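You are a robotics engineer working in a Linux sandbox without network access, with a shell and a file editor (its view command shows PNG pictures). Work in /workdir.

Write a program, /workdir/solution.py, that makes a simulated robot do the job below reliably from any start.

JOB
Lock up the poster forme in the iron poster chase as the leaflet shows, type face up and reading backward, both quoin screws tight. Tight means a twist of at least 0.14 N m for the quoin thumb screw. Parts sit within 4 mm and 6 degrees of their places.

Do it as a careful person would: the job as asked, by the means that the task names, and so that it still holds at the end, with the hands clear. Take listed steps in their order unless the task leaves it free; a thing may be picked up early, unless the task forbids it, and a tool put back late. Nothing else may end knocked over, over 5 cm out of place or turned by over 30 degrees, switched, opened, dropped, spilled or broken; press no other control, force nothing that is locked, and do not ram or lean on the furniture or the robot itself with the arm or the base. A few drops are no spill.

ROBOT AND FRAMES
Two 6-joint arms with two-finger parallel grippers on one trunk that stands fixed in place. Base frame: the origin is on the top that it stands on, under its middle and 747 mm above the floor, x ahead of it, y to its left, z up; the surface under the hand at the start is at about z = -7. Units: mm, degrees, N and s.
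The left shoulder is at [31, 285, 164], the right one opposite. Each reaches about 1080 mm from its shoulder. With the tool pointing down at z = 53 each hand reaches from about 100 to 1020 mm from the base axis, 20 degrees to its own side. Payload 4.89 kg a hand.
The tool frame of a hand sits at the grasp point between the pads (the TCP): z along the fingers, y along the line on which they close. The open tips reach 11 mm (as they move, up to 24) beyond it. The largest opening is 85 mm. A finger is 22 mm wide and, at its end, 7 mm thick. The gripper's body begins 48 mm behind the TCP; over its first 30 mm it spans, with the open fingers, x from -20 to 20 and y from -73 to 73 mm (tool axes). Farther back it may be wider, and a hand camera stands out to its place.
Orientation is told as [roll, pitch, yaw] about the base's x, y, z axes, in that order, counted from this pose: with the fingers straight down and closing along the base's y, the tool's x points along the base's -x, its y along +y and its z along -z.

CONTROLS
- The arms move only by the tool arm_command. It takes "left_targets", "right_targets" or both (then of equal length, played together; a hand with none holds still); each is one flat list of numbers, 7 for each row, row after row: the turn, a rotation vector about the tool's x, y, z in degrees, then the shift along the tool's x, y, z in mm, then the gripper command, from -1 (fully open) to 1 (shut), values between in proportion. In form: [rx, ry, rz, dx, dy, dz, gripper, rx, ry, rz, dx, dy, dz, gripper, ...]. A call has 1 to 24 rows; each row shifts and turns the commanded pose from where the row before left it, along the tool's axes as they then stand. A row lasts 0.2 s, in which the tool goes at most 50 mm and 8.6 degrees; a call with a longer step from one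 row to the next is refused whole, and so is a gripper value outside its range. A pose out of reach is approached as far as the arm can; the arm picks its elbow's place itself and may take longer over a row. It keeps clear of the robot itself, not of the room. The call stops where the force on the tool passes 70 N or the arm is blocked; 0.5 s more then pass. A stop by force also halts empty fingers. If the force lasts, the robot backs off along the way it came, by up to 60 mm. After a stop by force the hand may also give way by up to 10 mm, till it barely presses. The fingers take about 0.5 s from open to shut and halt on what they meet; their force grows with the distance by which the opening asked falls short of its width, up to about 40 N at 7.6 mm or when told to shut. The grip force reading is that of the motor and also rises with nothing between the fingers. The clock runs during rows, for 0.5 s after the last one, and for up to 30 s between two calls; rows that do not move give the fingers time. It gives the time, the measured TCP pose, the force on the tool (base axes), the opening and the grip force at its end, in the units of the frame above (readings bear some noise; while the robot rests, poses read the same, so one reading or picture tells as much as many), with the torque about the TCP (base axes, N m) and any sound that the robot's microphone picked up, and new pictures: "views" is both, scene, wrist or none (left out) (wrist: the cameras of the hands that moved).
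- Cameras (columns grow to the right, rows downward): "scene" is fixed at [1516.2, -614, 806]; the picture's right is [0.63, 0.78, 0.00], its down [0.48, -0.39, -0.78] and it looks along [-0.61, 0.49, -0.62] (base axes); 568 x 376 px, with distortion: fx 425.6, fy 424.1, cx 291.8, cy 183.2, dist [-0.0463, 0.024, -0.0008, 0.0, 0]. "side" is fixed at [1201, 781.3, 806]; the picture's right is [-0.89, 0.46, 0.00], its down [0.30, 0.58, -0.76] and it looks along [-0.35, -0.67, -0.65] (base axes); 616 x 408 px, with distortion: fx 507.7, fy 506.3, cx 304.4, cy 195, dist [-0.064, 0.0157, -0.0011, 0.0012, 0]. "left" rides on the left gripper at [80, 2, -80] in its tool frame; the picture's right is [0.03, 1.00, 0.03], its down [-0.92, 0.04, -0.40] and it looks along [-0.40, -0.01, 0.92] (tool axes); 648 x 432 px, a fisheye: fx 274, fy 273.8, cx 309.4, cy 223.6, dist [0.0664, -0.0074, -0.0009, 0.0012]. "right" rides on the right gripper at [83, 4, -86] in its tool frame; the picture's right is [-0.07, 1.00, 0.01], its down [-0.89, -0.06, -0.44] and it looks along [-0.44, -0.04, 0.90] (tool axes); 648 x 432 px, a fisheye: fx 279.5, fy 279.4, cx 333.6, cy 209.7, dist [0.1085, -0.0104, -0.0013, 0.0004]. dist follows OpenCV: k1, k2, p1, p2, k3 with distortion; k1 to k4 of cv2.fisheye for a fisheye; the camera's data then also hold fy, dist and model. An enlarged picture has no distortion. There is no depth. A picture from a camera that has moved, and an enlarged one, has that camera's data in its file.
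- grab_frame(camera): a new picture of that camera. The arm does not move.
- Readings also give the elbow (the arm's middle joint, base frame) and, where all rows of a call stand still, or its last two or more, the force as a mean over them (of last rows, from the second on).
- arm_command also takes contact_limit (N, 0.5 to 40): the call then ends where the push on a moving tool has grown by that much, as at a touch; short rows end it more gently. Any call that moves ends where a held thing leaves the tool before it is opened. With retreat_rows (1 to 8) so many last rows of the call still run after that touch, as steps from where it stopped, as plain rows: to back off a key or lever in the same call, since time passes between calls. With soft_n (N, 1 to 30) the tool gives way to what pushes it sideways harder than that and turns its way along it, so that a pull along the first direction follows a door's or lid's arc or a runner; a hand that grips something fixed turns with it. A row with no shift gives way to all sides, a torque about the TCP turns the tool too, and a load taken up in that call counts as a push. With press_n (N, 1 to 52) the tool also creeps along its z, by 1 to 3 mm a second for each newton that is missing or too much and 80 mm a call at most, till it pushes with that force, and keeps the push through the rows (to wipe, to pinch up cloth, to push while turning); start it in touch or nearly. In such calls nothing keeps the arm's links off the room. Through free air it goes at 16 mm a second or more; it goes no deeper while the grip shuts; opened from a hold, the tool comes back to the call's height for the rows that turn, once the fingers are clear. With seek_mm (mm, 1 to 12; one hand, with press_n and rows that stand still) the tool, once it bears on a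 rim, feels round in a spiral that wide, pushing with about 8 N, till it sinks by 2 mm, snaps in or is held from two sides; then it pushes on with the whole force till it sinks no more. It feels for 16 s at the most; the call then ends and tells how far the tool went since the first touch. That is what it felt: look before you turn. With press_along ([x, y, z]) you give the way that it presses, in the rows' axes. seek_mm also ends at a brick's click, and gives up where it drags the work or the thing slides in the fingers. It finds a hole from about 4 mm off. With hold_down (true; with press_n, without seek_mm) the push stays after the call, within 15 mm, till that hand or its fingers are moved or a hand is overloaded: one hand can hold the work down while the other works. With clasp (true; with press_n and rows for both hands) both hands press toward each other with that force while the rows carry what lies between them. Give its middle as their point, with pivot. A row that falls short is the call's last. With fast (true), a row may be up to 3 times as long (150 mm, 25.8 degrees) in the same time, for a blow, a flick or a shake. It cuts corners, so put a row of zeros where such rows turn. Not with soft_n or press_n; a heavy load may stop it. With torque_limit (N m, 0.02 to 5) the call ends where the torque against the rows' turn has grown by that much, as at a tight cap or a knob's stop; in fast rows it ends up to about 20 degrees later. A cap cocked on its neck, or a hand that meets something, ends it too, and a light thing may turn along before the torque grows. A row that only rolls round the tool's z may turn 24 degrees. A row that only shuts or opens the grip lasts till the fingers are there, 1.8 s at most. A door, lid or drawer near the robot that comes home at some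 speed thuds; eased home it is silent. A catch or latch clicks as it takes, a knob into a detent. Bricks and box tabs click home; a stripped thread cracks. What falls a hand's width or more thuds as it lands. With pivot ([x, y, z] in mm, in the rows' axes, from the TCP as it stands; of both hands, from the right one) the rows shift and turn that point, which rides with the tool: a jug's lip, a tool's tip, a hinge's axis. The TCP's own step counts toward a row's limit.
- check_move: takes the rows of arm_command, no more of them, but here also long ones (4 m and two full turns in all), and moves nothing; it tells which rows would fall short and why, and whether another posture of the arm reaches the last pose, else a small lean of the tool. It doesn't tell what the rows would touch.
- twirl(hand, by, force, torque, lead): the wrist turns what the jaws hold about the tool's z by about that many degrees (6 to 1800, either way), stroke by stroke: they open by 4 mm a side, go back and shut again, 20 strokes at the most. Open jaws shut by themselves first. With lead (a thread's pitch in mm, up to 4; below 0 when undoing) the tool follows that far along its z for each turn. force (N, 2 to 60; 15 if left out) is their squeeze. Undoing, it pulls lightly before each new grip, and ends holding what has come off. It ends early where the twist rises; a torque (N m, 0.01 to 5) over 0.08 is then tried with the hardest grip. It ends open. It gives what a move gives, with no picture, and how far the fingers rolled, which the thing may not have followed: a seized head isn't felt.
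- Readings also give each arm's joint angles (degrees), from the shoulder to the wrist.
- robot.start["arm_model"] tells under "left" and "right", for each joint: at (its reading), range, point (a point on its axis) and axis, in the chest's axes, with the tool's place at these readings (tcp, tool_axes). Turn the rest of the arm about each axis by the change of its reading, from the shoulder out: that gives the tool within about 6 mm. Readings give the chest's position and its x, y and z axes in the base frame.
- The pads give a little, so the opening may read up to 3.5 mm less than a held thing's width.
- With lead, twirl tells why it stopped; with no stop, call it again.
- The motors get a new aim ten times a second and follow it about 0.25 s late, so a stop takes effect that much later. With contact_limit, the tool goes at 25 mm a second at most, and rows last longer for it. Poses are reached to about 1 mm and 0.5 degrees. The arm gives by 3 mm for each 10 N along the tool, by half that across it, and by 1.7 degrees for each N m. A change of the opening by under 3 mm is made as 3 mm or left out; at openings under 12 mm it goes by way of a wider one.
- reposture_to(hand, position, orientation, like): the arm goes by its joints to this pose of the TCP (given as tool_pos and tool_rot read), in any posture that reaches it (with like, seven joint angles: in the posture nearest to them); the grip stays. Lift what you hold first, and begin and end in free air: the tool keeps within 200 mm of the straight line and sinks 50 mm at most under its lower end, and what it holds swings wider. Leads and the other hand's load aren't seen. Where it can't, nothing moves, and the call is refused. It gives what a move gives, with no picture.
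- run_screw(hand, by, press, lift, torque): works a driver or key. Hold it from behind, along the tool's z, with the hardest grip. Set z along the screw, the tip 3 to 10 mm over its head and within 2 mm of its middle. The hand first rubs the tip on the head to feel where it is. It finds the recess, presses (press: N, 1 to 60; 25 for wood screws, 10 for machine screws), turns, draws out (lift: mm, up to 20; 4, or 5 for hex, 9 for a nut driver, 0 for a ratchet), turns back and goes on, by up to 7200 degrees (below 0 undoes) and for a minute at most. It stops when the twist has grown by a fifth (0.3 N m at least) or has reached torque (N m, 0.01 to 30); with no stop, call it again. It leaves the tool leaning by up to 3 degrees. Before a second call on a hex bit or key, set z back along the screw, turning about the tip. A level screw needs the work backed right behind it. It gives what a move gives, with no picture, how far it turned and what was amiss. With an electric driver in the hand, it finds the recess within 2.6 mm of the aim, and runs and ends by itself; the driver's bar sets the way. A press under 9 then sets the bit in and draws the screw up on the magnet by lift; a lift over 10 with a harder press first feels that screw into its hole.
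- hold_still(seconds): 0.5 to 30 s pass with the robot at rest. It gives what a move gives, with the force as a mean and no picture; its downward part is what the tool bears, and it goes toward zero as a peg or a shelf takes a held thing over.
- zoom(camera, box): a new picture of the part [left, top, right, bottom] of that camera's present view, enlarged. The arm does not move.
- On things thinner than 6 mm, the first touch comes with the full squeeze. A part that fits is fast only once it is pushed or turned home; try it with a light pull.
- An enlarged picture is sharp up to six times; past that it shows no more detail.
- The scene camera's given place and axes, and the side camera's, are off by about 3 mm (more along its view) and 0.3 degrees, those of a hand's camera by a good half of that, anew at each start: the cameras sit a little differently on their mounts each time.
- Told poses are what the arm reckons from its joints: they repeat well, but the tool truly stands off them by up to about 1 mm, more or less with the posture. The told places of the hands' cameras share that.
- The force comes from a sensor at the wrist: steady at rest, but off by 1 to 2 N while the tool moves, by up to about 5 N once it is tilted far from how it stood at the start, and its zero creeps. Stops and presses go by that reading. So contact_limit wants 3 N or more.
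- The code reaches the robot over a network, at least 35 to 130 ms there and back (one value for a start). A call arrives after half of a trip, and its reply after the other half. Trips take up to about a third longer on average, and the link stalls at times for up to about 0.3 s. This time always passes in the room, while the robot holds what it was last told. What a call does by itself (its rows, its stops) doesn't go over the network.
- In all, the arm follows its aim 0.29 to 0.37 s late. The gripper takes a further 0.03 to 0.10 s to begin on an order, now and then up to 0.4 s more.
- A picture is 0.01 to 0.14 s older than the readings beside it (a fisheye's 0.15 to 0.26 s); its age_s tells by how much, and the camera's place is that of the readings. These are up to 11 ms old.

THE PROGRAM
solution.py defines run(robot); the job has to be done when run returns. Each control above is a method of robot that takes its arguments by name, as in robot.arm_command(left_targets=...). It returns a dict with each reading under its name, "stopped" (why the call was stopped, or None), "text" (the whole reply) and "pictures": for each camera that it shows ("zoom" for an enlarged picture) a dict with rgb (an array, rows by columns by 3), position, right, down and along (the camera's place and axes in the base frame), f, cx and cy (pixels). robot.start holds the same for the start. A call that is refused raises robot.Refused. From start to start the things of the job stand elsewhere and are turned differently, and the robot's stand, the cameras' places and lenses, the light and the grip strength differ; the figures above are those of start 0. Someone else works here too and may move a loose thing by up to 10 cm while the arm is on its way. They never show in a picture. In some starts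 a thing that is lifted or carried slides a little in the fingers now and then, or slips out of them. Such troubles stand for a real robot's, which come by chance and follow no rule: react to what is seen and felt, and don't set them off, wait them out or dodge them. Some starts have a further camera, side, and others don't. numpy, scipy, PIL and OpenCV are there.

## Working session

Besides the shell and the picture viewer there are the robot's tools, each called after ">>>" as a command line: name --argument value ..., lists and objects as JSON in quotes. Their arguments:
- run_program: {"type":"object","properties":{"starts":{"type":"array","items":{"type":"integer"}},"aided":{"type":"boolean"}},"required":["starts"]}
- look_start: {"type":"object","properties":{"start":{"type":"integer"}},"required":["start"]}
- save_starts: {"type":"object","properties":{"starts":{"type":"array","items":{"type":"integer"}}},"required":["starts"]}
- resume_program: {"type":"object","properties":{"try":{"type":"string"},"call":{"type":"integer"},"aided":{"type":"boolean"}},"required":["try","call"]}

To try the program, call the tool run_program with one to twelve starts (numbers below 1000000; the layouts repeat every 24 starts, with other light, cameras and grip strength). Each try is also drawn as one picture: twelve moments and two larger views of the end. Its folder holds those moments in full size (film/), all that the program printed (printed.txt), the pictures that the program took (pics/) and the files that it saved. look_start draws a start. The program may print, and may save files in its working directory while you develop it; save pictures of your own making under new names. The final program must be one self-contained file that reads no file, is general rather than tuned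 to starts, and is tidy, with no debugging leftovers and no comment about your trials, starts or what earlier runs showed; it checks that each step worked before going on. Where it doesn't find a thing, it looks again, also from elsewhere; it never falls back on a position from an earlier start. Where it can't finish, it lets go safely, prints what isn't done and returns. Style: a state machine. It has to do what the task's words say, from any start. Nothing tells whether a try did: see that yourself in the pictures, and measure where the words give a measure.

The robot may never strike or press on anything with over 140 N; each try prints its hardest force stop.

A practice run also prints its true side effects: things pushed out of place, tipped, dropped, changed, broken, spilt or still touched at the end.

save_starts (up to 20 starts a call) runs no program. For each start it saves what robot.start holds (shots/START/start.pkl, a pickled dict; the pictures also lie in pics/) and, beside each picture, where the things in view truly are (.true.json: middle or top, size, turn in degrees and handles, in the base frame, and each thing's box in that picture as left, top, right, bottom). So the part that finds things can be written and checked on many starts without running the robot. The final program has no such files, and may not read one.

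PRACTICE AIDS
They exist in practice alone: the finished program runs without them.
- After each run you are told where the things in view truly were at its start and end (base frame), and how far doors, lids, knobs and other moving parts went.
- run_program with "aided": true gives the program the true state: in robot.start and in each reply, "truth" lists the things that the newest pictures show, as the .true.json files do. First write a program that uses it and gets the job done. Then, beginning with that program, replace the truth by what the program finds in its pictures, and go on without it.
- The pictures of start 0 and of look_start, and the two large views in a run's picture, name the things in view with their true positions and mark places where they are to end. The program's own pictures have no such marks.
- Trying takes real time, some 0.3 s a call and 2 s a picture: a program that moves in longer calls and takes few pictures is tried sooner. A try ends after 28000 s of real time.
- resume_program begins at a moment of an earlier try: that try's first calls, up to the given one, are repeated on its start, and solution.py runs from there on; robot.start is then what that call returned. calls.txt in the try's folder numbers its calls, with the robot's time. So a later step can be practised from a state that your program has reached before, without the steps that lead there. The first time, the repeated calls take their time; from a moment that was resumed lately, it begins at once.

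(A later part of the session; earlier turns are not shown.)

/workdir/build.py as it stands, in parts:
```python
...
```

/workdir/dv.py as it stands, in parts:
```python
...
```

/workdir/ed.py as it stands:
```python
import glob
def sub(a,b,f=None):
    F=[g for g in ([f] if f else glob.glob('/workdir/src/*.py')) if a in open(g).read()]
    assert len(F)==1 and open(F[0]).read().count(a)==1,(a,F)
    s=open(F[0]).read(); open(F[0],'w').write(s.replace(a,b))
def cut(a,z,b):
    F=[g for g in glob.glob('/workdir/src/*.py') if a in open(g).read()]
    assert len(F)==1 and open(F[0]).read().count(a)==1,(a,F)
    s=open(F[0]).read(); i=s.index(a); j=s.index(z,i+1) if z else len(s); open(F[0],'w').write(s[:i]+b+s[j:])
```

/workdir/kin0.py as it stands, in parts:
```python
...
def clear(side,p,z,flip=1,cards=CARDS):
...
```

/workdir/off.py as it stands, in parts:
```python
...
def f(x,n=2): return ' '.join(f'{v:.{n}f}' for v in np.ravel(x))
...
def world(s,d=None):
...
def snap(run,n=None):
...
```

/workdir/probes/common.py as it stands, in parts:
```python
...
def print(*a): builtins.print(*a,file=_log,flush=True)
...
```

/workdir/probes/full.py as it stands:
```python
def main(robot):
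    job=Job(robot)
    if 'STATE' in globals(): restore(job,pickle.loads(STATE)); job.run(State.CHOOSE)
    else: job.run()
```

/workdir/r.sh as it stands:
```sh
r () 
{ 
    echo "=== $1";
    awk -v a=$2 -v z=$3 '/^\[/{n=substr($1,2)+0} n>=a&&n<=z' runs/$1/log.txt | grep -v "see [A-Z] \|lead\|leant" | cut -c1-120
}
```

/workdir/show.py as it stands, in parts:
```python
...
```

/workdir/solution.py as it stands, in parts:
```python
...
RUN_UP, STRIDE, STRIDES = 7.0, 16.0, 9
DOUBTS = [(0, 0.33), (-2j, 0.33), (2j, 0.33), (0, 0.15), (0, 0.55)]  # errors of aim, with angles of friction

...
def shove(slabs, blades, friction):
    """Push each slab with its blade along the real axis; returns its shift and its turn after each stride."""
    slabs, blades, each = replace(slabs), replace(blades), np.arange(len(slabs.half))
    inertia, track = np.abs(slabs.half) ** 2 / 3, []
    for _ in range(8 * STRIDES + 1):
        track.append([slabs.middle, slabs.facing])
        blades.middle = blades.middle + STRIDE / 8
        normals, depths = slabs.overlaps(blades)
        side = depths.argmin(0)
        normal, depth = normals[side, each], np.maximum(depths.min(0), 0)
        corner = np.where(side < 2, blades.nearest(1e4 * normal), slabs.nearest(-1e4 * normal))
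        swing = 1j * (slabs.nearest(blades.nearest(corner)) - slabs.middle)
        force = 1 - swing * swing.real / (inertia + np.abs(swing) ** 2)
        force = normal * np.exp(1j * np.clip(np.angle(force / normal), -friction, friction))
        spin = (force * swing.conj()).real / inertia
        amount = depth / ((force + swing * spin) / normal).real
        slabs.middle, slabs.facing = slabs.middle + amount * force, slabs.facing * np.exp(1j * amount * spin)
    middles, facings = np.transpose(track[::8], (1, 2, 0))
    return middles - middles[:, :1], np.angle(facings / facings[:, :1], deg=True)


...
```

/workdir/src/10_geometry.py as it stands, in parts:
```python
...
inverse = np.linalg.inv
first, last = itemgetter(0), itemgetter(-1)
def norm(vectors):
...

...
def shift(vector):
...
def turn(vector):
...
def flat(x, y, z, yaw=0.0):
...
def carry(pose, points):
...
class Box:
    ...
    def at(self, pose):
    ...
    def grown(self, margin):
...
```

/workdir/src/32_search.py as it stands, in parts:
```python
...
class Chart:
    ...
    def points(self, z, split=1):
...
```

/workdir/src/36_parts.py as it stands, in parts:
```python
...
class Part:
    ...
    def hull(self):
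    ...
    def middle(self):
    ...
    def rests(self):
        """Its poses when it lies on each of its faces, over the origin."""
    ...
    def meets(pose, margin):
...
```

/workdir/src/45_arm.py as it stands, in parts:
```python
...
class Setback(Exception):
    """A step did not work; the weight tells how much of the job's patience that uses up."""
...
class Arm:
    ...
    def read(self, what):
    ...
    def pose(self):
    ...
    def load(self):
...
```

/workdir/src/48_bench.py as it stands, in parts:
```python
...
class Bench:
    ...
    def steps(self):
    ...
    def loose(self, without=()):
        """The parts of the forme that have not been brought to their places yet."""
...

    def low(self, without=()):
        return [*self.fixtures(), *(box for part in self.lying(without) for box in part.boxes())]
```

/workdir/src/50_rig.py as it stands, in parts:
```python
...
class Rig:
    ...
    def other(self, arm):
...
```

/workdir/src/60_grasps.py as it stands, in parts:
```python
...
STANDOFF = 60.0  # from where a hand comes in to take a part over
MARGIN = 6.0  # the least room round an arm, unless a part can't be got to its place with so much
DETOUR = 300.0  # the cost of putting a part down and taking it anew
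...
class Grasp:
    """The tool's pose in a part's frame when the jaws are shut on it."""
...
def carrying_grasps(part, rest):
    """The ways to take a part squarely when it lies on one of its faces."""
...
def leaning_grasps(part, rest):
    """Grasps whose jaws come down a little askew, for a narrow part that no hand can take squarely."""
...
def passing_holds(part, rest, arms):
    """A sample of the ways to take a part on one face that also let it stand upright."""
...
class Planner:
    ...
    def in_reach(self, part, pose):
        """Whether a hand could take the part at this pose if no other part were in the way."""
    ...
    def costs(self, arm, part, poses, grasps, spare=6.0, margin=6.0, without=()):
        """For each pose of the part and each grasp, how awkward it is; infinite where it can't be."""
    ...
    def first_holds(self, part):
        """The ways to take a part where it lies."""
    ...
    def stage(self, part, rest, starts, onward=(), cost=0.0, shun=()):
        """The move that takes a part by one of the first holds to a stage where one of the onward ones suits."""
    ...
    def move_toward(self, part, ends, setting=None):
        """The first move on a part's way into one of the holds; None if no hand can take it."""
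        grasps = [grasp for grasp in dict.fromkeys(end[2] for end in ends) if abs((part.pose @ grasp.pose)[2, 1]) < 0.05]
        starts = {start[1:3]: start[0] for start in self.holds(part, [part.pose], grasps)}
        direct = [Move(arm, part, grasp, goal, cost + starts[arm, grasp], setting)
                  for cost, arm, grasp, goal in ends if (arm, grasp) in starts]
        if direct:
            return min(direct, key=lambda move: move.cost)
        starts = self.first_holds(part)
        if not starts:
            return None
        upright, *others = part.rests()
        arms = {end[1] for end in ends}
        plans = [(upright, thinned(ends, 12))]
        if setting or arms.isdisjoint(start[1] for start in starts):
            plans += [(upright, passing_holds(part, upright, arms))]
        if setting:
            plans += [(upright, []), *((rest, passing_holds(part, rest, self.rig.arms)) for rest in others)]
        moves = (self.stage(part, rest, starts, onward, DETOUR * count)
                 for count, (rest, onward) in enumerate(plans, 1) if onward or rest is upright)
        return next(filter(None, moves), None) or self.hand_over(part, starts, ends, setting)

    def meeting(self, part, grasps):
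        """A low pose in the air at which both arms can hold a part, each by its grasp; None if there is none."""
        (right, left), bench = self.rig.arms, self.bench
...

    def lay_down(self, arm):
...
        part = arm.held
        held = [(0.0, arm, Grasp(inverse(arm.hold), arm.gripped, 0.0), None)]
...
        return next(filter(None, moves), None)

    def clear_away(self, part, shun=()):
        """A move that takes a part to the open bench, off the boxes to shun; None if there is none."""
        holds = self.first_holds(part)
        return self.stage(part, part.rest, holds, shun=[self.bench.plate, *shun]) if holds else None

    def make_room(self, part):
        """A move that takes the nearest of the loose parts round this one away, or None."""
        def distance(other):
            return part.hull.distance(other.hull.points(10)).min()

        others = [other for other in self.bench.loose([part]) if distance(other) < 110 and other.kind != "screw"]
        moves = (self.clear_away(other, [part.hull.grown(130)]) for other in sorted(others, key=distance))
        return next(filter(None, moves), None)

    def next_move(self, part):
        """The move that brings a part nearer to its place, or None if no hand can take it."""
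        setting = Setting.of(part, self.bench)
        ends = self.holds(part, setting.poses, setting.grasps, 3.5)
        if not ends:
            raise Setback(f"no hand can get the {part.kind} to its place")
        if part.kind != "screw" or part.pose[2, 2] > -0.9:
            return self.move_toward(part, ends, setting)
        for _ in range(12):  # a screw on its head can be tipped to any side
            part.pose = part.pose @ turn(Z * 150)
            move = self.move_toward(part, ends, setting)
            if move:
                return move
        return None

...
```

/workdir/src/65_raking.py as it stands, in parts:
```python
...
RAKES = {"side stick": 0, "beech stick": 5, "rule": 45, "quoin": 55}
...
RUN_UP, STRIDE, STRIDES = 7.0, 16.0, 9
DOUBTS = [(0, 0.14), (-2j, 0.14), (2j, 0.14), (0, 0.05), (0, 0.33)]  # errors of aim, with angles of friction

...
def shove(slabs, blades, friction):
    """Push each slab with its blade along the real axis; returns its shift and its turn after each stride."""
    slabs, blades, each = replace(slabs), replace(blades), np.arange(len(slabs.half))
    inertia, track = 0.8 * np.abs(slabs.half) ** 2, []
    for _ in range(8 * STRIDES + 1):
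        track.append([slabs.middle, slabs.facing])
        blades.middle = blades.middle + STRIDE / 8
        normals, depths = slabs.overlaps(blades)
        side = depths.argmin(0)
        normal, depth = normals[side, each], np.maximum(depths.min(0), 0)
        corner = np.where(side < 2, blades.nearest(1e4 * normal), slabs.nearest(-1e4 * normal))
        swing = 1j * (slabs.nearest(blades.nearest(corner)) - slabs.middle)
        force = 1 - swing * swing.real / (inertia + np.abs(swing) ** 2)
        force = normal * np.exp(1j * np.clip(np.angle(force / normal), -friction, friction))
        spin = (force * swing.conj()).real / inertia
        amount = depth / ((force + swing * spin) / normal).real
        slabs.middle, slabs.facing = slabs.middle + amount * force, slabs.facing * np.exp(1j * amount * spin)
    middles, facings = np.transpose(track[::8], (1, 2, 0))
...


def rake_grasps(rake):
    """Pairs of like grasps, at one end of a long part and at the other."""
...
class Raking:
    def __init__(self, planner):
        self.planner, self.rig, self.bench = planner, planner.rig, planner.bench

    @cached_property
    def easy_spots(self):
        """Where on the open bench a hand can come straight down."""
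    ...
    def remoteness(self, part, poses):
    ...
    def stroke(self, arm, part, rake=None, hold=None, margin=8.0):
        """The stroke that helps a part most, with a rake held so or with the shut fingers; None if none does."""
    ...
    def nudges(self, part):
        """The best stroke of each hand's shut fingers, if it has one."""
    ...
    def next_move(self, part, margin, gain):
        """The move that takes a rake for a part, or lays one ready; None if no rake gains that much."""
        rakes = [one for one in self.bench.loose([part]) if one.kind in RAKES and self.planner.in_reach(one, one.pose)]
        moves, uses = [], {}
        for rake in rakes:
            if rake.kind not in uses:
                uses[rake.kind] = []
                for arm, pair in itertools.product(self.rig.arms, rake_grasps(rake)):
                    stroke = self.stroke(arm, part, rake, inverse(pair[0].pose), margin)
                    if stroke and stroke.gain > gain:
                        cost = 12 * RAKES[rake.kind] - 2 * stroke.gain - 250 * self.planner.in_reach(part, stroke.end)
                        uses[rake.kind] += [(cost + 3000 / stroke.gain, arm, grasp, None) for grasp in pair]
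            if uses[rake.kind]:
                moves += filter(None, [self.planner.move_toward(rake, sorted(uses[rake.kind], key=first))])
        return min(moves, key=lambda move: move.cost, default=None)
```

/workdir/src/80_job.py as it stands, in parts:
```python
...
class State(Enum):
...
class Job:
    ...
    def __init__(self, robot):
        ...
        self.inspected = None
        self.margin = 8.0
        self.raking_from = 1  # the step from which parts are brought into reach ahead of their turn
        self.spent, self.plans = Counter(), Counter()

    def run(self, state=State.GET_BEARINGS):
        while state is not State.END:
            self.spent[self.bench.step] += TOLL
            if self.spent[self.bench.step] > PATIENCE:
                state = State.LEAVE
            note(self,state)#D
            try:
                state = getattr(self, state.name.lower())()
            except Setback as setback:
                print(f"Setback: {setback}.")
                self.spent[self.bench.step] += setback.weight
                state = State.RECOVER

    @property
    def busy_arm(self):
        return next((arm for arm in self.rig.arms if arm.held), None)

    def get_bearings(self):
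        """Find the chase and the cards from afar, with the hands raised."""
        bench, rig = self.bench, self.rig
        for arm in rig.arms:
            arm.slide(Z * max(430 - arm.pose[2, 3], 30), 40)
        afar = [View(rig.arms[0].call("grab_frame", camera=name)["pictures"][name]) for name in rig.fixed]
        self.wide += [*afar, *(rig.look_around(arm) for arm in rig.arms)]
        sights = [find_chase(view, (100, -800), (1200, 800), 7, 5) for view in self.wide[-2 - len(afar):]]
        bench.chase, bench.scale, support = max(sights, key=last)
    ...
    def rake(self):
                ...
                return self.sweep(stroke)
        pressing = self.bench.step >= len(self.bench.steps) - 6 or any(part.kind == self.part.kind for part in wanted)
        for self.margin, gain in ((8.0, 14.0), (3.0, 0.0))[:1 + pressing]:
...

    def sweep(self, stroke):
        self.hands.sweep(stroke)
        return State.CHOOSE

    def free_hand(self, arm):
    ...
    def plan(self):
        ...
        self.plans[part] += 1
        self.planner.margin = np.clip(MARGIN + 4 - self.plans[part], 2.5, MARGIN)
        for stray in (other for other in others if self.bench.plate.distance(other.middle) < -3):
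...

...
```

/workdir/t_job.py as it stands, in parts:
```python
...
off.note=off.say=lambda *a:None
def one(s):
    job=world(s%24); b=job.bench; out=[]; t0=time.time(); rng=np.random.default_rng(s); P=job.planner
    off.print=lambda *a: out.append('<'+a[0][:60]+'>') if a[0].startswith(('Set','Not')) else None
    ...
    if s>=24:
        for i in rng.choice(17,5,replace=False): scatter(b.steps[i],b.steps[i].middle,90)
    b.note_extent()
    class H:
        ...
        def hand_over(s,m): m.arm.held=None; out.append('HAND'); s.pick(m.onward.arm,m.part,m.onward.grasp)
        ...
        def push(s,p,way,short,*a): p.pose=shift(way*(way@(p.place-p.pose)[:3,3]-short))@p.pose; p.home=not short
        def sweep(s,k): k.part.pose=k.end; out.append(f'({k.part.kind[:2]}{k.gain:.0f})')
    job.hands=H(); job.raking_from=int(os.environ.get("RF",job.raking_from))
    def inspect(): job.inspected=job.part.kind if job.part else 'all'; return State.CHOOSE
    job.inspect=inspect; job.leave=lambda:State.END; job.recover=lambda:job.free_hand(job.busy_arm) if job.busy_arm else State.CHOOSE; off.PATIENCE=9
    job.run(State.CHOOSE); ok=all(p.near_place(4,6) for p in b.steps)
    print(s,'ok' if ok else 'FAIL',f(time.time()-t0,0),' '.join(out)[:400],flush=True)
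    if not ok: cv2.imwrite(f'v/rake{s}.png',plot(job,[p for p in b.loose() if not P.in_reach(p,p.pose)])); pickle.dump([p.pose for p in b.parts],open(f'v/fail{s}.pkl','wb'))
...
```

```bash
cd /workdir && source r.sh; r 035_start176 100 395 | grep -v "see \|grip \|pushed\|slid\|lowered" | head -75; python dv.py 035_start176 320 395 "beech stick"
```

```text
=== 035_start176
[104] PUSH beech stick t 195.5
[113] RAKE T t 211.4
  beech stick left 316 28 stage
  hold 0.0 -0.1 0.3 r -0.2 0.0 -0.2 0.90 0.82 0.82
  hold 0.2 -0.0 -0.0 r 0.1 0.0 0.1 0.87 0.79 0.79
  hold 0.3 0.6 -0.9 r -0.0 -0.4 -0.1 0.95 0.85 0.85 0.47 0.48
[136] RAKE None t 265.6
  hold 0.3 -0.2 -0.2 r 0.2 -0.1 -0.1 0.94 0.67 0.86 0.51 0.43
  swept T right beech stick 93 112 err 0.5 0.5 1.5 to 915 -403 90
[149] SEARCH T t 290.8
  perches 0.32 0.33 0.34 0.36 0.43 0.46
  !! 157 heard: thud stopped in row 8 (right hand): the held thing left the tool; the commanded pose is now the measured
Setback: the beech stick has slipped out of the jaws.
[157] RECOVER T t 326.7
[157] SEARCH T t 326.7
  found 917 -393 -6 71 1.00
[163] RAKE T t 335.4
  beech stick right 292 11 stage
  hold 0.2 0.3 -0.9 r 0.0 -0.1 0.0 0.87 0.57 0.79
  hold 0.5 0.3 0.6 r 0.2 -0.0 -0.1 0.78 0.70 0.70
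[185] RAKE T t 380.5
  beech stick right -42 0 rake
  hold -0.8 0.3 0.7 r 0.3 -0.2 0.0 0.92 0.83 0.83 0.62 0.43
[195] RAKE None t 398.7
  hold -0.2 -0.1 -0.1 r 0.0 0.1 0.1 0.88 0.80 0.80 0.57 0.40
  swept N right beech stick 73 144 err 0.9 0.2 -0.4 to 975 -113 -72
[208] SEARCH N t 421.4
  found 989 -108 -6 114 1.00
[214] RAKE None t 431.3
  hold 0.3 0.1 -0.9 r -0.2 0.2 -0.0 0.86 0.78 0.78 0.58 0.40
  swept N right beech stick 8 32 err 0.2 0.8 0.3 to 986 -123 90
[225] SEARCH N t 453.1
  found 987 -126 -6 98 1.00
[231] RAKE None t 466.1
  hold 0.8 0.4 -0.4 r 0.0 2.1 -0.0 0.84 0.74 0.74 -0.05 0.41
Setback: the letter N is not where it was.
[239] RECOVER None t 477.8
  hold -0.9 -0.0 1.0 r 0.4 -0.2 -0.1 0.94 0.86 0.86 0.55 0.34
[249] SEARCH N t 492.9
  found 987 -125 -6 98 1.00
[256] RAKE T t 505.5
  beech stick right 133 11 stage
  hold -0.8 0.2 -0.1 r 0.5 -0.7 0.1 0.87 0.79 0.77
  hold 0.2 0.0 -0.0 r -0.2 -0.0 0.2 0.92 0.84 0.84
[277] RAKE T t 542.6
  beech stick right -217 0 rake
  hold -0.0 0.2 0.0 r -0.1 0.1 -0.2 0.94 0.86 0.86 0.69 0.80
[290] RAKE None t 564.5
  hold 1.4 -0.2 0.1 r 0.3 -4.9 0.2 0.65 0.88 0.89 0.63 0.39
  swept N right beech stick 65 96 err 1.2 0.3 0.4 to 914 -163 151
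[302] SEARCH N t 585.0
  found 909 -157 -6 120 1.00
[308] RAKE None t 598.3
  hold 0.8 0.3 -0.6 r -0.2 -0.4 0.4 0.84 0.40 0.74 0.51 0.48
  swept N right beech stick 47 64 err -0.1 -0.1 0.7 to 888 -202 161
[320] SEARCH N t 622.4
  perches 0.24 0.33 0.33 0.38 0.44 0.54
  found 884 -205 -6 130 1.00
[344] RAKE None t 696.7
  hold 0.1 -0.1 3.5 r 0.3 -6.7 -0.0 0.48 0.48 0.86 0.81 0.43
  swept S right beech stick 55 80 err -0.2 1.6 0.2 to 939 -188 105
[356] SEARCH S t 718.9
  found 941 -198 -6 114 1.00
[362] RAKE None t 732.4
  hold -0.2 -0.2 0.5 r -0.2 0.1 0.2 0.88 0.80 0.80 0.59 0.69
  swept side stick right beech stick 94 112 err 0.9 0.8 -0.6 to 784 218 -75
[374] SEARCH side stick t 758.1
  found 786 218 -6 105 1.00
[381] RAKE None t 770.3
Setback: there is nowhere to put the beech stick down.
[381] RECOVER None t 770.3
Setback: there is nowhere to put the beech stick down.
[381] RECOVER None t 770.3
Setback: there is nowhere to put the beech stick down.
```

View /workdir/v/a.png

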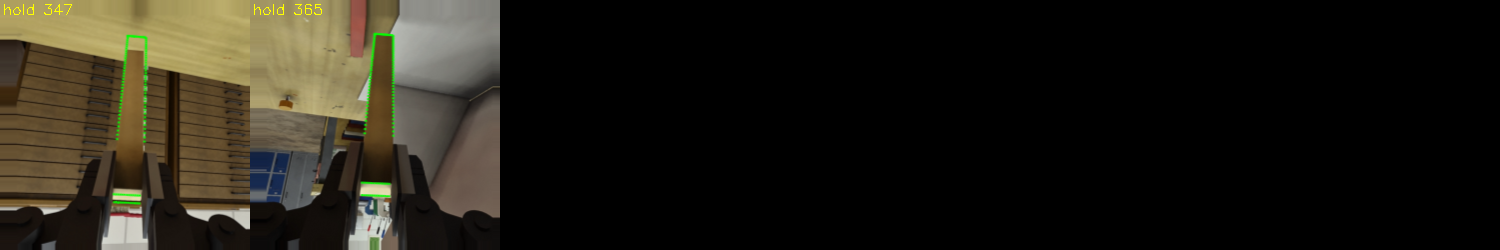

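```bash
cd /workdir && grep -c "look_alike" src/36_parts.py src/48_bench.py; grep -n "DOUBTS =" src/*; cat > e.py <<'E'
from ed import *
cut('''    def lay_down(self, arm):''','''    def clear_away(''','''    def lay_down(self, arm):
        """A move that frees a hand of what it holds, level or else one end first; None if there is none."""
        part = arm.held
        held = [(0.0, arm, Grasp(inverse(arm.hold), arm.gripped, 0.0), None)]
        ways = [rest @ turn(pitch * arm.hold[1, :3]) for pitch in (0, 8, -8, 18, -18, 35, -35) for rest in part.rests()]
        moves = (self.stage(part, shift(Z * (height - carry(way, part.shape.edges)[..., 2].min())) @ way, held, shun=shun)
                 for way in ways for height in (0, 4, 8) for shun in ([self.bench.plate], []))
        return next(filter(None, moves), None)

''')
sub('''DOUBTS = [(0, 0.33), (-2j, 0.33), (2j, 0.33), (0, 0.15), (0, 0.55)]''','''DOUBTS = [(0, 0.14), (-2j, 0.14), (2j, 0.14), (0, 0.05), (0, 0.33)]''')
sub('''np.abs(slabs.half) ** 2 / 3, []''','''0.8 * np.abs(slabs.half) ** 2, []''')
E
python e.py; source r.sh; r 035_start188 330 720 | grep -v "see \|grip \|pushed\|slid\|lowered\|hold \|PUSH\|PLAN [A-Z] \| in$" | head -60
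```

```text
src/36_parts.py:2
src/48_bench.py:1
src/65_raking.py:9:DOUBTS = [(0, 0.33), (-2j, 0.33), (2j, 0.33), (0, 0.15), (0, 0.55)]  # errors of aim, with angles of friction
=== 035_start188
[397] PLAN rule t 651.0
[436] RAKE E t 712.5
  side stick right 421 88 stage
  !! 449 stopped in row 7 (right hand): the held thing left the tool; the commanded pose is now the measured one
Setback: the side stick has slipped out of the jaws.
[449] RECOVER E t 736.7
[449] SEARCH side stick t 736.7
  perches 0.70 0.70 0.88 0.88 0.88 0.88
  found 757 73 30 80 0.99
[455] RAKE E t 746.5
  side stick left 374 82 stage
[475] RAKE E t 795.0
  side stick left -109 0 rake
[485] RAKE None t 811.6
  swept beech stick left side stick 81 96 err -1.4 0.4 0.9 to 970 350 -151
[496] SEARCH beech stick t 832.4
  found 970 350 -1 -153 1.00
[502] RAKE None t 842.1
[512] RAKE E t 859.2
[548] RAKE L t 919.1
[583] RAKE A t 973.2
  A right 396 16 stage
[638] RAKE S t 1051.8
[683] RAKE beech stick t 1118.8
  side stick left 205 88 stage
[704] RAKE beech stick t 1158.6
Setback: the beech stick is out of reach.
[704] RECOVER beech stick t 1158.6
[705] RAKE beech stick t 1168.3
Setback: the beech stick is out of reach.
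[705] RECOVER beech stick t 1168.3
[705] RAKE beech stick t 1168.3
Setback: the beech stick is out of reach.
[705] LEAVE beech stick t 1168.3
Not done: the beech stick is not in its place; the side stick is not in its place; the quoin is not in its place; the qu
```

```bash
cd /workdir && cat > t1.py <<'E'
from off import *
job=world(20,snap('035_start188',683)); b=job.bench; P=job.planner; R=job.raking; b.step=11
part=b.steps[11]
for p in b.loose(): print(p.kind,p.middle.round(),f(p.pose[2,2]),P.in_reach(p,p.pose),len(P.first_holds(p)))
L=job.rig.arms[1]
for m in (8,6,4,2,0): print(m,np.isfinite(P.costs(L,part,[part.pose],carrying_grasps(part,part.rest)+leaning_grasps(part,part.rest),8,m,b.parts)).sum(),np.isfinite(P.costs(L,part,[part.pose],carrying_grasps(part,part.rest)+leaning_grasps(part,part.rest),8,m)).sum())
print('remote',R.remoteness(part,part.pose))
def all_(tag):
  print(tag,'fingers',[(s.gain,P.in_reach(part,s.end)) for s in R.nudges(part)])
  for rake in (b.steps[12],b.steps[13]):
    for m in (8,3):
        print(rake.kind,m,[s and (round(s.gain),P.in_reach(part,s.end)) for s in (R.stroke(L,part,rake,inverse(pair[0].pose),m) for pair in rake_grasps(rake))])
all_('as is')
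sc=min(b.steps[15:],key=lambda s:norm(s.middle-part.middle)); sc.pose=None
all_('no screw')
E
OMP_NUM_THREADS=1 python t1.py
```

```text
beech stick [970. 350.   7.] 1.00 False 2
side stick [754. 241.   7.] 1.00 True 9
quoin [887. 534.  11.] 1.00 True 46
quoin [ 863. -452.   11.] 1.00 True 146
screw [753. 362.  12.] 1.00 True 35
screw [941. 371.  12.] 1.00 True 37
8 0 0
6 2 2
4 6 6
2 10 10
0 14 10
remote 96.27907925778615
as is fingers []
side stick 8 [None, None, None, None, None]
side stick 3 [None, None, None, None, None]
quoin 8 [None, None, None, None, None]
quoin 3 [None, None, None, None, None]
no screw fingers [(np.float64(72.88749548063589), True)]
side stick 8 [(85, True), (85, True), (85, True), (86, True), (85, True)]
side stick 3 [(85, True), (85, True), (85, True), (86, True), (85, True)]
quoin 8 [(83, True), (83, True), (85, True), (86, True), (86, True)]
quoin 3 [(83, True), (83, True), (85, True), (86, True), (86, True)]
```

```bash
cd /workdir && cat > e.py <<'E'
from ed import *
cut('''    def make_room(self, part):''','''    def next_move(self, part):
        """The move that brings''','''    def make_room(self, part):
        """A move that takes the nearest of the loose parts round this one away, or None."""
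        moves = (self.clear_away(other, [part.hull.grown(130)]) for other in self.bench.crowding(part))
        return next(filter(None, moves), None)

''')
sub('''    def low(self, without=()):''','''    def crowding(self, part):
        """The loose parts round this one, the nearest first."""
        distances = {other: part.hull.distance(other.hull.points(10)).min() for other in self.loose([part])}
        return [other for other in sorted(distances, key=distances.get) if distances[other] < 110]

    def low(self, without=()):''')
cut('''        pressing = self.bench.step >=''','''    def sweep(self, stroke):
        self.hands''','''        self.margin = 8.0
        self.move = next(filter(None, (self.raking.next_move(part, self.margin, 14) for part in wanted)), None)
        if self.move:
            return State.FETCH
        if self.bench.step < len(self.bench.steps) - 6 and all(part.kind != self.part.kind for part in wanted):
            self.raking_from = self.bench.step + 1
            return State.CHOOSE
        self.move = next(filter(None, self.last_resorts(wanted)), None)
        if self.move:
            return State.FETCH
        if not nudges:
            raise Setback(f"the {wanted[0].name} is out of reach", 7)
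        return self.sweep(nudges[0])

    def last_resorts(self, wanted):
        """Moves for parts that no rake brings in easily: to make room round them, and to do with less of it."""
        planner, raking = self.planner, self.raking
        planner.margin = MARGIN
        yield from map(planner.clear_away, wanted)
        yield from map(planner.make_room, wanted)
        far = [other for part in wanted for other in self.bench.crowding(part)
               if other not in wanted and not planner.in_reach(other, other.pose)]
        self.margin = 3.0
        yield from (raking.next_move(part, self.margin, 14) for part in (*wanted, *far))
        planner.margin = LEAST_MARGIN
        yield from map(planner.clear_away, wanted)
        yield from (raking.next_move(part, self.margin, 0) for part in wanted)

''')
sub('''MARGIN = 6.0  # the least room round an arm, unless a part can't be got to its place with so much''','''MARGIN, LEAST_MARGIN = 6.0, 2.5  # the room that an arm keeps round it: as a rule, and where there is no other way''')
sub('''self.plans[part], 2.5, MARGIN)''','''self.plans[part], LEAST_MARGIN, MARGIN)''')
E
python e.py; python - <<'E'
s=open('t_job.py').read()
s=s.replace("job=world(s%24); b=","job=pickworld(s); b=")
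s=s.replace("def one(s):",'''def pickworld(s):
    G=[os.path.basename(g) for g in sorted(glob.glob('runs/03[5-9]_*')+glob.glob('runs/04*')) if int(g.split('start')[1])%24==s%24 and 'calibrated' in open(g+'/log.txt').read(900)]
    k=s//24%(len(G)+1)
    if not k: return world(s%24)
    S=pickle.load(open(f'runs/{G[k-1]}/S.pkl','rb')); return world(s%24,next(S[n] for n in sorted(S) if sum(q is not None for _,q in S[n]['parts'])>10))
def one(s):''')
s=s.replace("def sweep(s,k): k.part.pose=k.end; out","""def sweep(s,k):
            p=k.part; p.pose=k.end; c=p.middle
            for _ in range(20):
                a=(2+.05*norm(k.way))*(3 if rng.random()<.15 else 1); T=flat(*(c[:2]+a*rng.normal(size=2)),0,a*rng.normal())@shift(-c*[1,1,0])@k.end
                if not any(p.shape.hull.at(T).meets(x) for x in b.low([p,k.arm.held])): p.pose=T; break
            out""")
s=s.replace("for i in rng.choice(17,5,replace=False)","for i in rng.choice(17,3,replace=False)")
s=s.replace("off.PATIENCE=9","off.PATIENCE=15")
open('t_job.py','w').write(s)
E
OMP_NUM_THREADS=1 OPENBLAS_NUM_THREADS=1 python t_job.py $(seq 24 95) > t_job.txt 2>&1
```

```text
Still running in the background as job /tmp/bash_jobs.1000/ff3f15338e6e (pid 11976).
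```

```bash
cd /workdir && sleep 570; wc -l t_job.txt; grep -v " ok " t_job.txt | cut -c1-420
```

```text
45 t_job.txt
24 FAIL 812 be:lb si:lb si:r_ si:r (I58) (I45) (R40) (R57) (P71)_ R:r_ si:r (P72)_ P:r_ qu:r_ qu:r_ qu:r_ qu:r_ qu:r_ qu:r_ qu:r_ qu:r_ qu:r_ qu:r_ qu:r_ qu:r_ qu:r_ qu:r_ qu:r_ qu:r_ qu:r_ qu:r_ qu:r_ qu:r_ qu:r_ qu:r_ qu:r_ qu:r_ qu:r_ qu:r_ qu:r
```

```bash
cd /workdir && wc -l t_job.txt; grep -v " ok " t_job.txt | cut -c1-300; awk '$2=="ok" && (NF>24 || /</ && !/tilt/)' t_job.txt | cut -c1-300
```

```text
72 t_job.txt
24 FAIL 812 be:lb si:lb si:r_ si:r (I58) (I45) (R40) (R57) (P71)_ R:r_ si:r (P72)_ P:r_ qu:r_ qu:r_ qu:r_ qu:r_ qu:r_ qu:r_ qu:r_ qu:r_ qu:r_ qu:r_ qu:r_ qu:r_ qu:r_ qu:r_ qu:r_ qu:r_ qu:r_ qu:r_ qu:r_ qu:r_ qu:r_ qu:r_ qu:r_ qu:r_ qu:r_ qu:r_ qu:r
45 ok 143 be:l~b si:l HAND si:r (I60) (I63) (P7)_ L:r_ si:rb si:l_ si:l (P63) (P48) (S103) (be78) (be43)_ be:r~b be:r (P59)_ ru:l_ L:r_ A:rb S:rb si:l_ qu:rb
54 ok 59 be:lb qu:r (R40) (R27) (ru20)_ qu:rb qu:l_ qu:l (ru47) (ru49) (qu69)_ R:r_ E:r_ qu:l_ qu:l_ <Setback: no hand can take the beech stick.> (be130) si:l_ <tilt 2>
56 ok 102 be:lb be:l HAND be:r (T104) (N99) (N63) (S55) (S36) (si89)_ N:r_ R:r_ P:r_ (qu62) si:l_ si:l (qu28)_ qu:l_ si:l (qu47)_ S:r_ si:l_ qu:lb qu:l_ <tilt 2>
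69 ok 186 (be14) be:l_ be:l_ be:l_ si:l_ ru:l_ be:l_ be:l_ be:l_ be:lb si:l_ si:r (I59) (I70)_ si:r_ si:r (P15) (P27) (P57)_ P:r_ ru:l_ si:r (S24) (be26) (be14) (be29)_ L:r_ si:r (S73)_ A:rb S:rb be:r~_ si:rb qu:rb
76 ok 52 be:rb N:rb I:r~_ ru:rb (qu20) be:l_ be:r (L33) (L21) (L24)_ be:l_ sc:l_ sc:l_ <Setback: no hand can take the side stick.> (si9) si:r~_ qu:l_ sc:l_
93 ok 129 be:l~b qu:lb si:l HAND si:r (I60) (S40) (P7) (S88)_ si:r HAND si:l (P76) (P14) (P7) (be66)_ si:l HAND si:r (P62)_ qu:l_ I:r_ ru:l_ si:r (be29) (be18)_ be:r~_ L:r_ A:rb S:rb si:rb qu:rb
```

View /workdir/v/rake24.png

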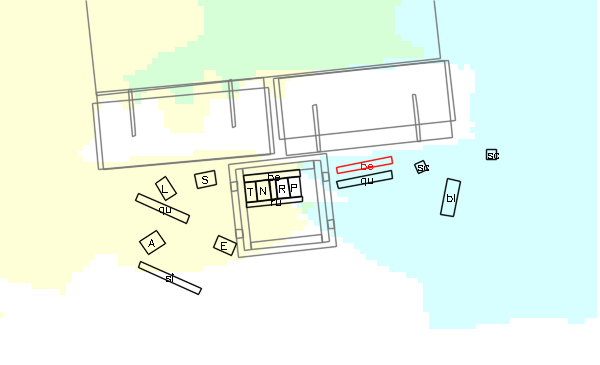

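```bash
cd /workdir && cat > e.py <<'E'
from ed import *
cut('''        rakes = [one for one in self.bench.loose([part]) if''',None,'''        rakes = [one for one in self.bench.loose([part])
                 if one.kind in RAKES and self.idle[one] < 5 and self.planner.in_reach(one, one.pose)]
        moves, uses = [], {}
        for rake in rakes:
            key = rake if norm(rake.middle - part.middle) < 320 else rake.kind
            if key not in uses:
                uses[key] = []
                for arm, pair in itertools.product(self.rig.arms, rake_grasps(rake)):
                    stroke = self.stroke(arm, part, rake, inverse(pair[0].pose), margin)
                    if stroke and stroke.gain > gain:
                        cost = 12 * RAKES[rake.kind] - 2 * stroke.gain - 250 * self.planner.in_reach(part, stroke.end)
                        uses[key] += [(cost + 3000 / stroke.gain, arm, grasp, None) for grasp in pair]
            if uses[key]:
                moves += filter(None, [self.planner.move_toward(rake, sorted(uses[key], key=first))])
        move = min(moves, key=lambda one: one.cost, default=None)
        if move:
            self.idle[move.part] += 1
        return move
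''')
sub('''        self.planner, self.rig, self.bench = planner, planner.rig, planner.bench

    @cached_property''','''        self.planner, self.rig, self.bench = planner, planner.rig, planner.bench
        self.idle = Counter()  # how often each rake has been taken up since the last stroke

    @cached_property''')
sub('''        self.hands.sweep(stroke)
''','''        self.hands.sweep(stroke)
        self.raking.idle.clear()
''')
sub('''np.clip(MARGIN + 4 - self.plans[part], LEAST_MARGIN, MARGIN)''','''np.interp(self.plans[part], (3, 5), (MARGIN, LEAST_MARGIN))''')
sub('''        if setting:
            plans += [(upright, []), *((rest, passing_holds(part, rest, self.rig.arms)) for rest in others)]
        moves = (self.stage(part, rest, starts, onward, DETOUR * count)
                 for count, (rest, onward) in enumerate(plans, 1) if onward or rest is upright)
        return next(filter(None, moves), None) or self.hand_over(part, starts, ends, setting)''','''        if setting:
            plans += [(upright, []), *((rest, passing_holds(part, rest, self.rig.arms)) for rest in others)]
        moves = (self.stage(part, rest, starts, onward, DETOUR * count)
                 for count, (rest, onward) in enumerate(plans, 1) if onward or rest is upright)
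        move = next(filter(None, moves), None)
        if move is None or (move.cost > 3 * DETOUR and self.margin < MARGIN):
            return self.hand_over(part, starts, ends, setting) or move
        return move''')
E
python e.py; OMP_NUM_THREADS=1 OPENBLAS_NUM_THREADS=1 timeout 570 python t_job.py 24 69 2>&1 | cut -c1-300
```

```text
69 ok 174 (be14) be:l_ be:l_ be:l_ si:l_ ru:l_ be:l HAND si:l_ si:r (I59) (I70)_ si:r_ si:r (P15) (P27) (P57)_ P:r_ ru:l_ si:r (S24) (be26) (be14) (be29)_ L:r_ si:r (S73)_ A:rb S:rb be:r~_ si:rb qu:rb
24 ok 191 be:lb si:lb si:r_ si:r (I44) (R39) (R49) (R49) (P51)_ I:r_ si:r_ <Setback: no hand can take the letter R.> ru:lb ru:r (R48) (P59)_ P:r_ qu:l~_ (be12) E:r_ be:l~_
```

```bash
cd /workdir && grep -h "twirl\|twist" runs/035_start174/log.txt | cut -c1-100 | head -50; grep -c leant runs/035*/calls2.txt; awk -v a=130 -v z=215 '/^\[/{n=substr($1,2)+0} n>=a&&n<=z' runs/035_start172/log.txt | cut -c1-100 | grep -v "hold \|grip "
```

```text
  twirl None 240.0 0.4 -0.2 -1.0 0.1 0.1 35.1
  twirl None 240.0 0.8 -0.7 -0.0 -0.1 -0.4 35.1
  twirl None 240.0 -0.1 -0.4 -0.2 -0.1 0.1 35.1
  twirl None 240.0 -0.1 -0.6 -0.8 -0.3 0.1 35.1
  twirl None 240.0 -0.6 0.5 -0.0 -0.2 -0.6 35.1
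  twirl None 240.0 -0.2 0.1 -0.4 -0.2 0.4 35.1
  twirl None 240.0 -0.1 -0.7 -0.6 -0.1 0.1 35.1
  twirl None 240.0 -0.7 0.1 -0.7 0.1 0.1 35.1
  twirl None 240.0 0.1 0.0 -0.0 -0.1 -0.1 35.1
  twirl None 240.0 0.4 -0.5 -1.4 -0.3 0.0 35.1
  !! 991 fingers rolled: 39.0 strokes: 2 stopped: the twist at the wrist rose to the torque asked fo
  twirl the twist at the wri 39.0 0.0 0.9 0.6 0.1 0.2 35.1
  twist 0.085 -15.4 23.9
  twist 0.085 -14.5 23.9
  twist 0.140 -13.7 23.9
  twist 0.355 -13.1 23.9
  twirl None 240.0 0.8 0.0 2.6 -2.0 -0.2 35.5
  twirl None 240.0 1.3 1.0 4.0 -1.8 0.1 35.5
  twirl None 240.0 1.6 0.0 1.5 -2.5 0.0 35.5
  twirl None 240.0 3.2 -0.1 2.8 -1.7 0.2 35.5
  twirl None 240.0 3.5 0.1 2.5 -2.1 -0.1 35.5
  twirl None 240.0 4.7 -0.2 0.7 -2.5 -0.1 35.5
  twirl None 240.0 4.0 0.0 0.8 -2.3 -0.2 35.1
  twirl None 240.0 3.3 0.5 0.9 -1.7 0.4 35.1
  twirl None 240.0 2.7 -0.8 1.8 -2.0 -0.2 35.1
  twirl None 240.0 1.9 0.3 1.8 -2.1 0.1 35.1
  !! 1056 fingers rolled: 39.0 strokes: 2 stopped: the twist at the wrist rose to the torque asked f
  twirl the twist at the wri 39.0 0.7 -0.4 0.4 -2.1 -0.4 35.1
  twist 0.050 -10.1 23.6
  twist 0.130 -9.3 23.6
  twist 0.135 -8.5 23.6
  twist 0.565 -7.9 23.6
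runs/035_start168/calls2.txt:0
runs/035_start171/calls2.txt:0
runs/035_start172/calls2.txt:0
runs/035_start173/calls2.txt:0
runs/035_start174/calls2.txt:0
runs/035_start175/calls2.txt:0
runs/035_start176/calls2.txt:0
runs/035_start177/calls2.txt:0
runs/035_start178/calls2.txt:0
runs/035_start186/calls2.txt:0
runs/035_start188/calls2.txt:0
runs/035_start191/calls2.txt:0
[133] PUSH T t 218.1
  pushed False open 0 18.4 18.9 F 4.9 -2.1 0.2
  see T 0.76 moved 0.1 0.6 -0.1 at 1.6 -0.1
[142] PLAN N t 231.5
  N right 373 16 stage
  lead 0.58 0.60 -0.02
  see N 0.60 moved 1.8 0.2 179.7 at 103.7 -217.3
Setback: the letter N does not lie as it was thought to.
[145] RECOVER N t 236.4
[146] PLAN N t 238.0
  N right 92 27 in
  lead 0.79 0.83 -0.02
  see N 0.83 moved -3.2 -0.6 -180.0 at 102.8 -214.1
Setback: the letter N does not lie as it was thought to.
[150] RECOVER N t 246.2
[151] PLAN N t 248.5
  N right 434 16 stage
  lead 0.57 0.57 0.01
  see N 0.57 moved 3.2 0.4 -0.2 at 103.5 -217.3
Setback: there is no room round the letter N.
[155] RECOVER N t 257.0
[156] PLAN N t 258.6
  N right 435 16 stage
  lead 0.83 0.78 0.07
  see N 0.83 moved -2.9 -0.2 0.1 at 103.1 -214.4
Setback: there is no room round the letter N.
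[160] RECOVER N t 266.8
[161] RAKE N t 268.4
  lead 0.68 0.66 0.08
  see N 0.68 moved 2.6 -0.5 -0.3 at 102.8 -217.0
  swept N right None 82 112 err 0.4 -1.3 0.5 to 954 -148 -164
[168] SEARCH N t 286.0
  see L 0.83 moved -0.6 -0.7 0.2 at -94.5 -286.5
  see A 0.89 moved -0.6 -1.0 -0.3 at -114.6 -170.9
  found 975 -141 -10 -149 1.00
[174] PLAN N t 296.9
  N right 387 16 stage
  lead 0.60 0.61 0.07
  see N 0.60 moved 2.4 0.1 -0.2 at 14.7 -267.2
  lowered 1.7 off 0.7 -0.0 1.7 F 1.8 -1.1 -0.9
[193] PLAN N t 323.8
  N right 24 0 in
  see N 0.72 moved 0.2 0.3 -0.0 at 19.9 -70.4
  lowered 0.7 off 0.3 -0.4 0.7 F -0.7 -0.4 1.2
  slid -1.0 -16.5 1.7 F -0.3 0.7 0.0
  see N 0.79 moved -0.2 -0.1 -0.0 at -1.3 -16.3
```

```bash
cd /workdir && python build.py probes/full.py && python -m pyflakes solution.py 2>&1 | head
```

```text
python3.13: No module named pyflakes
```

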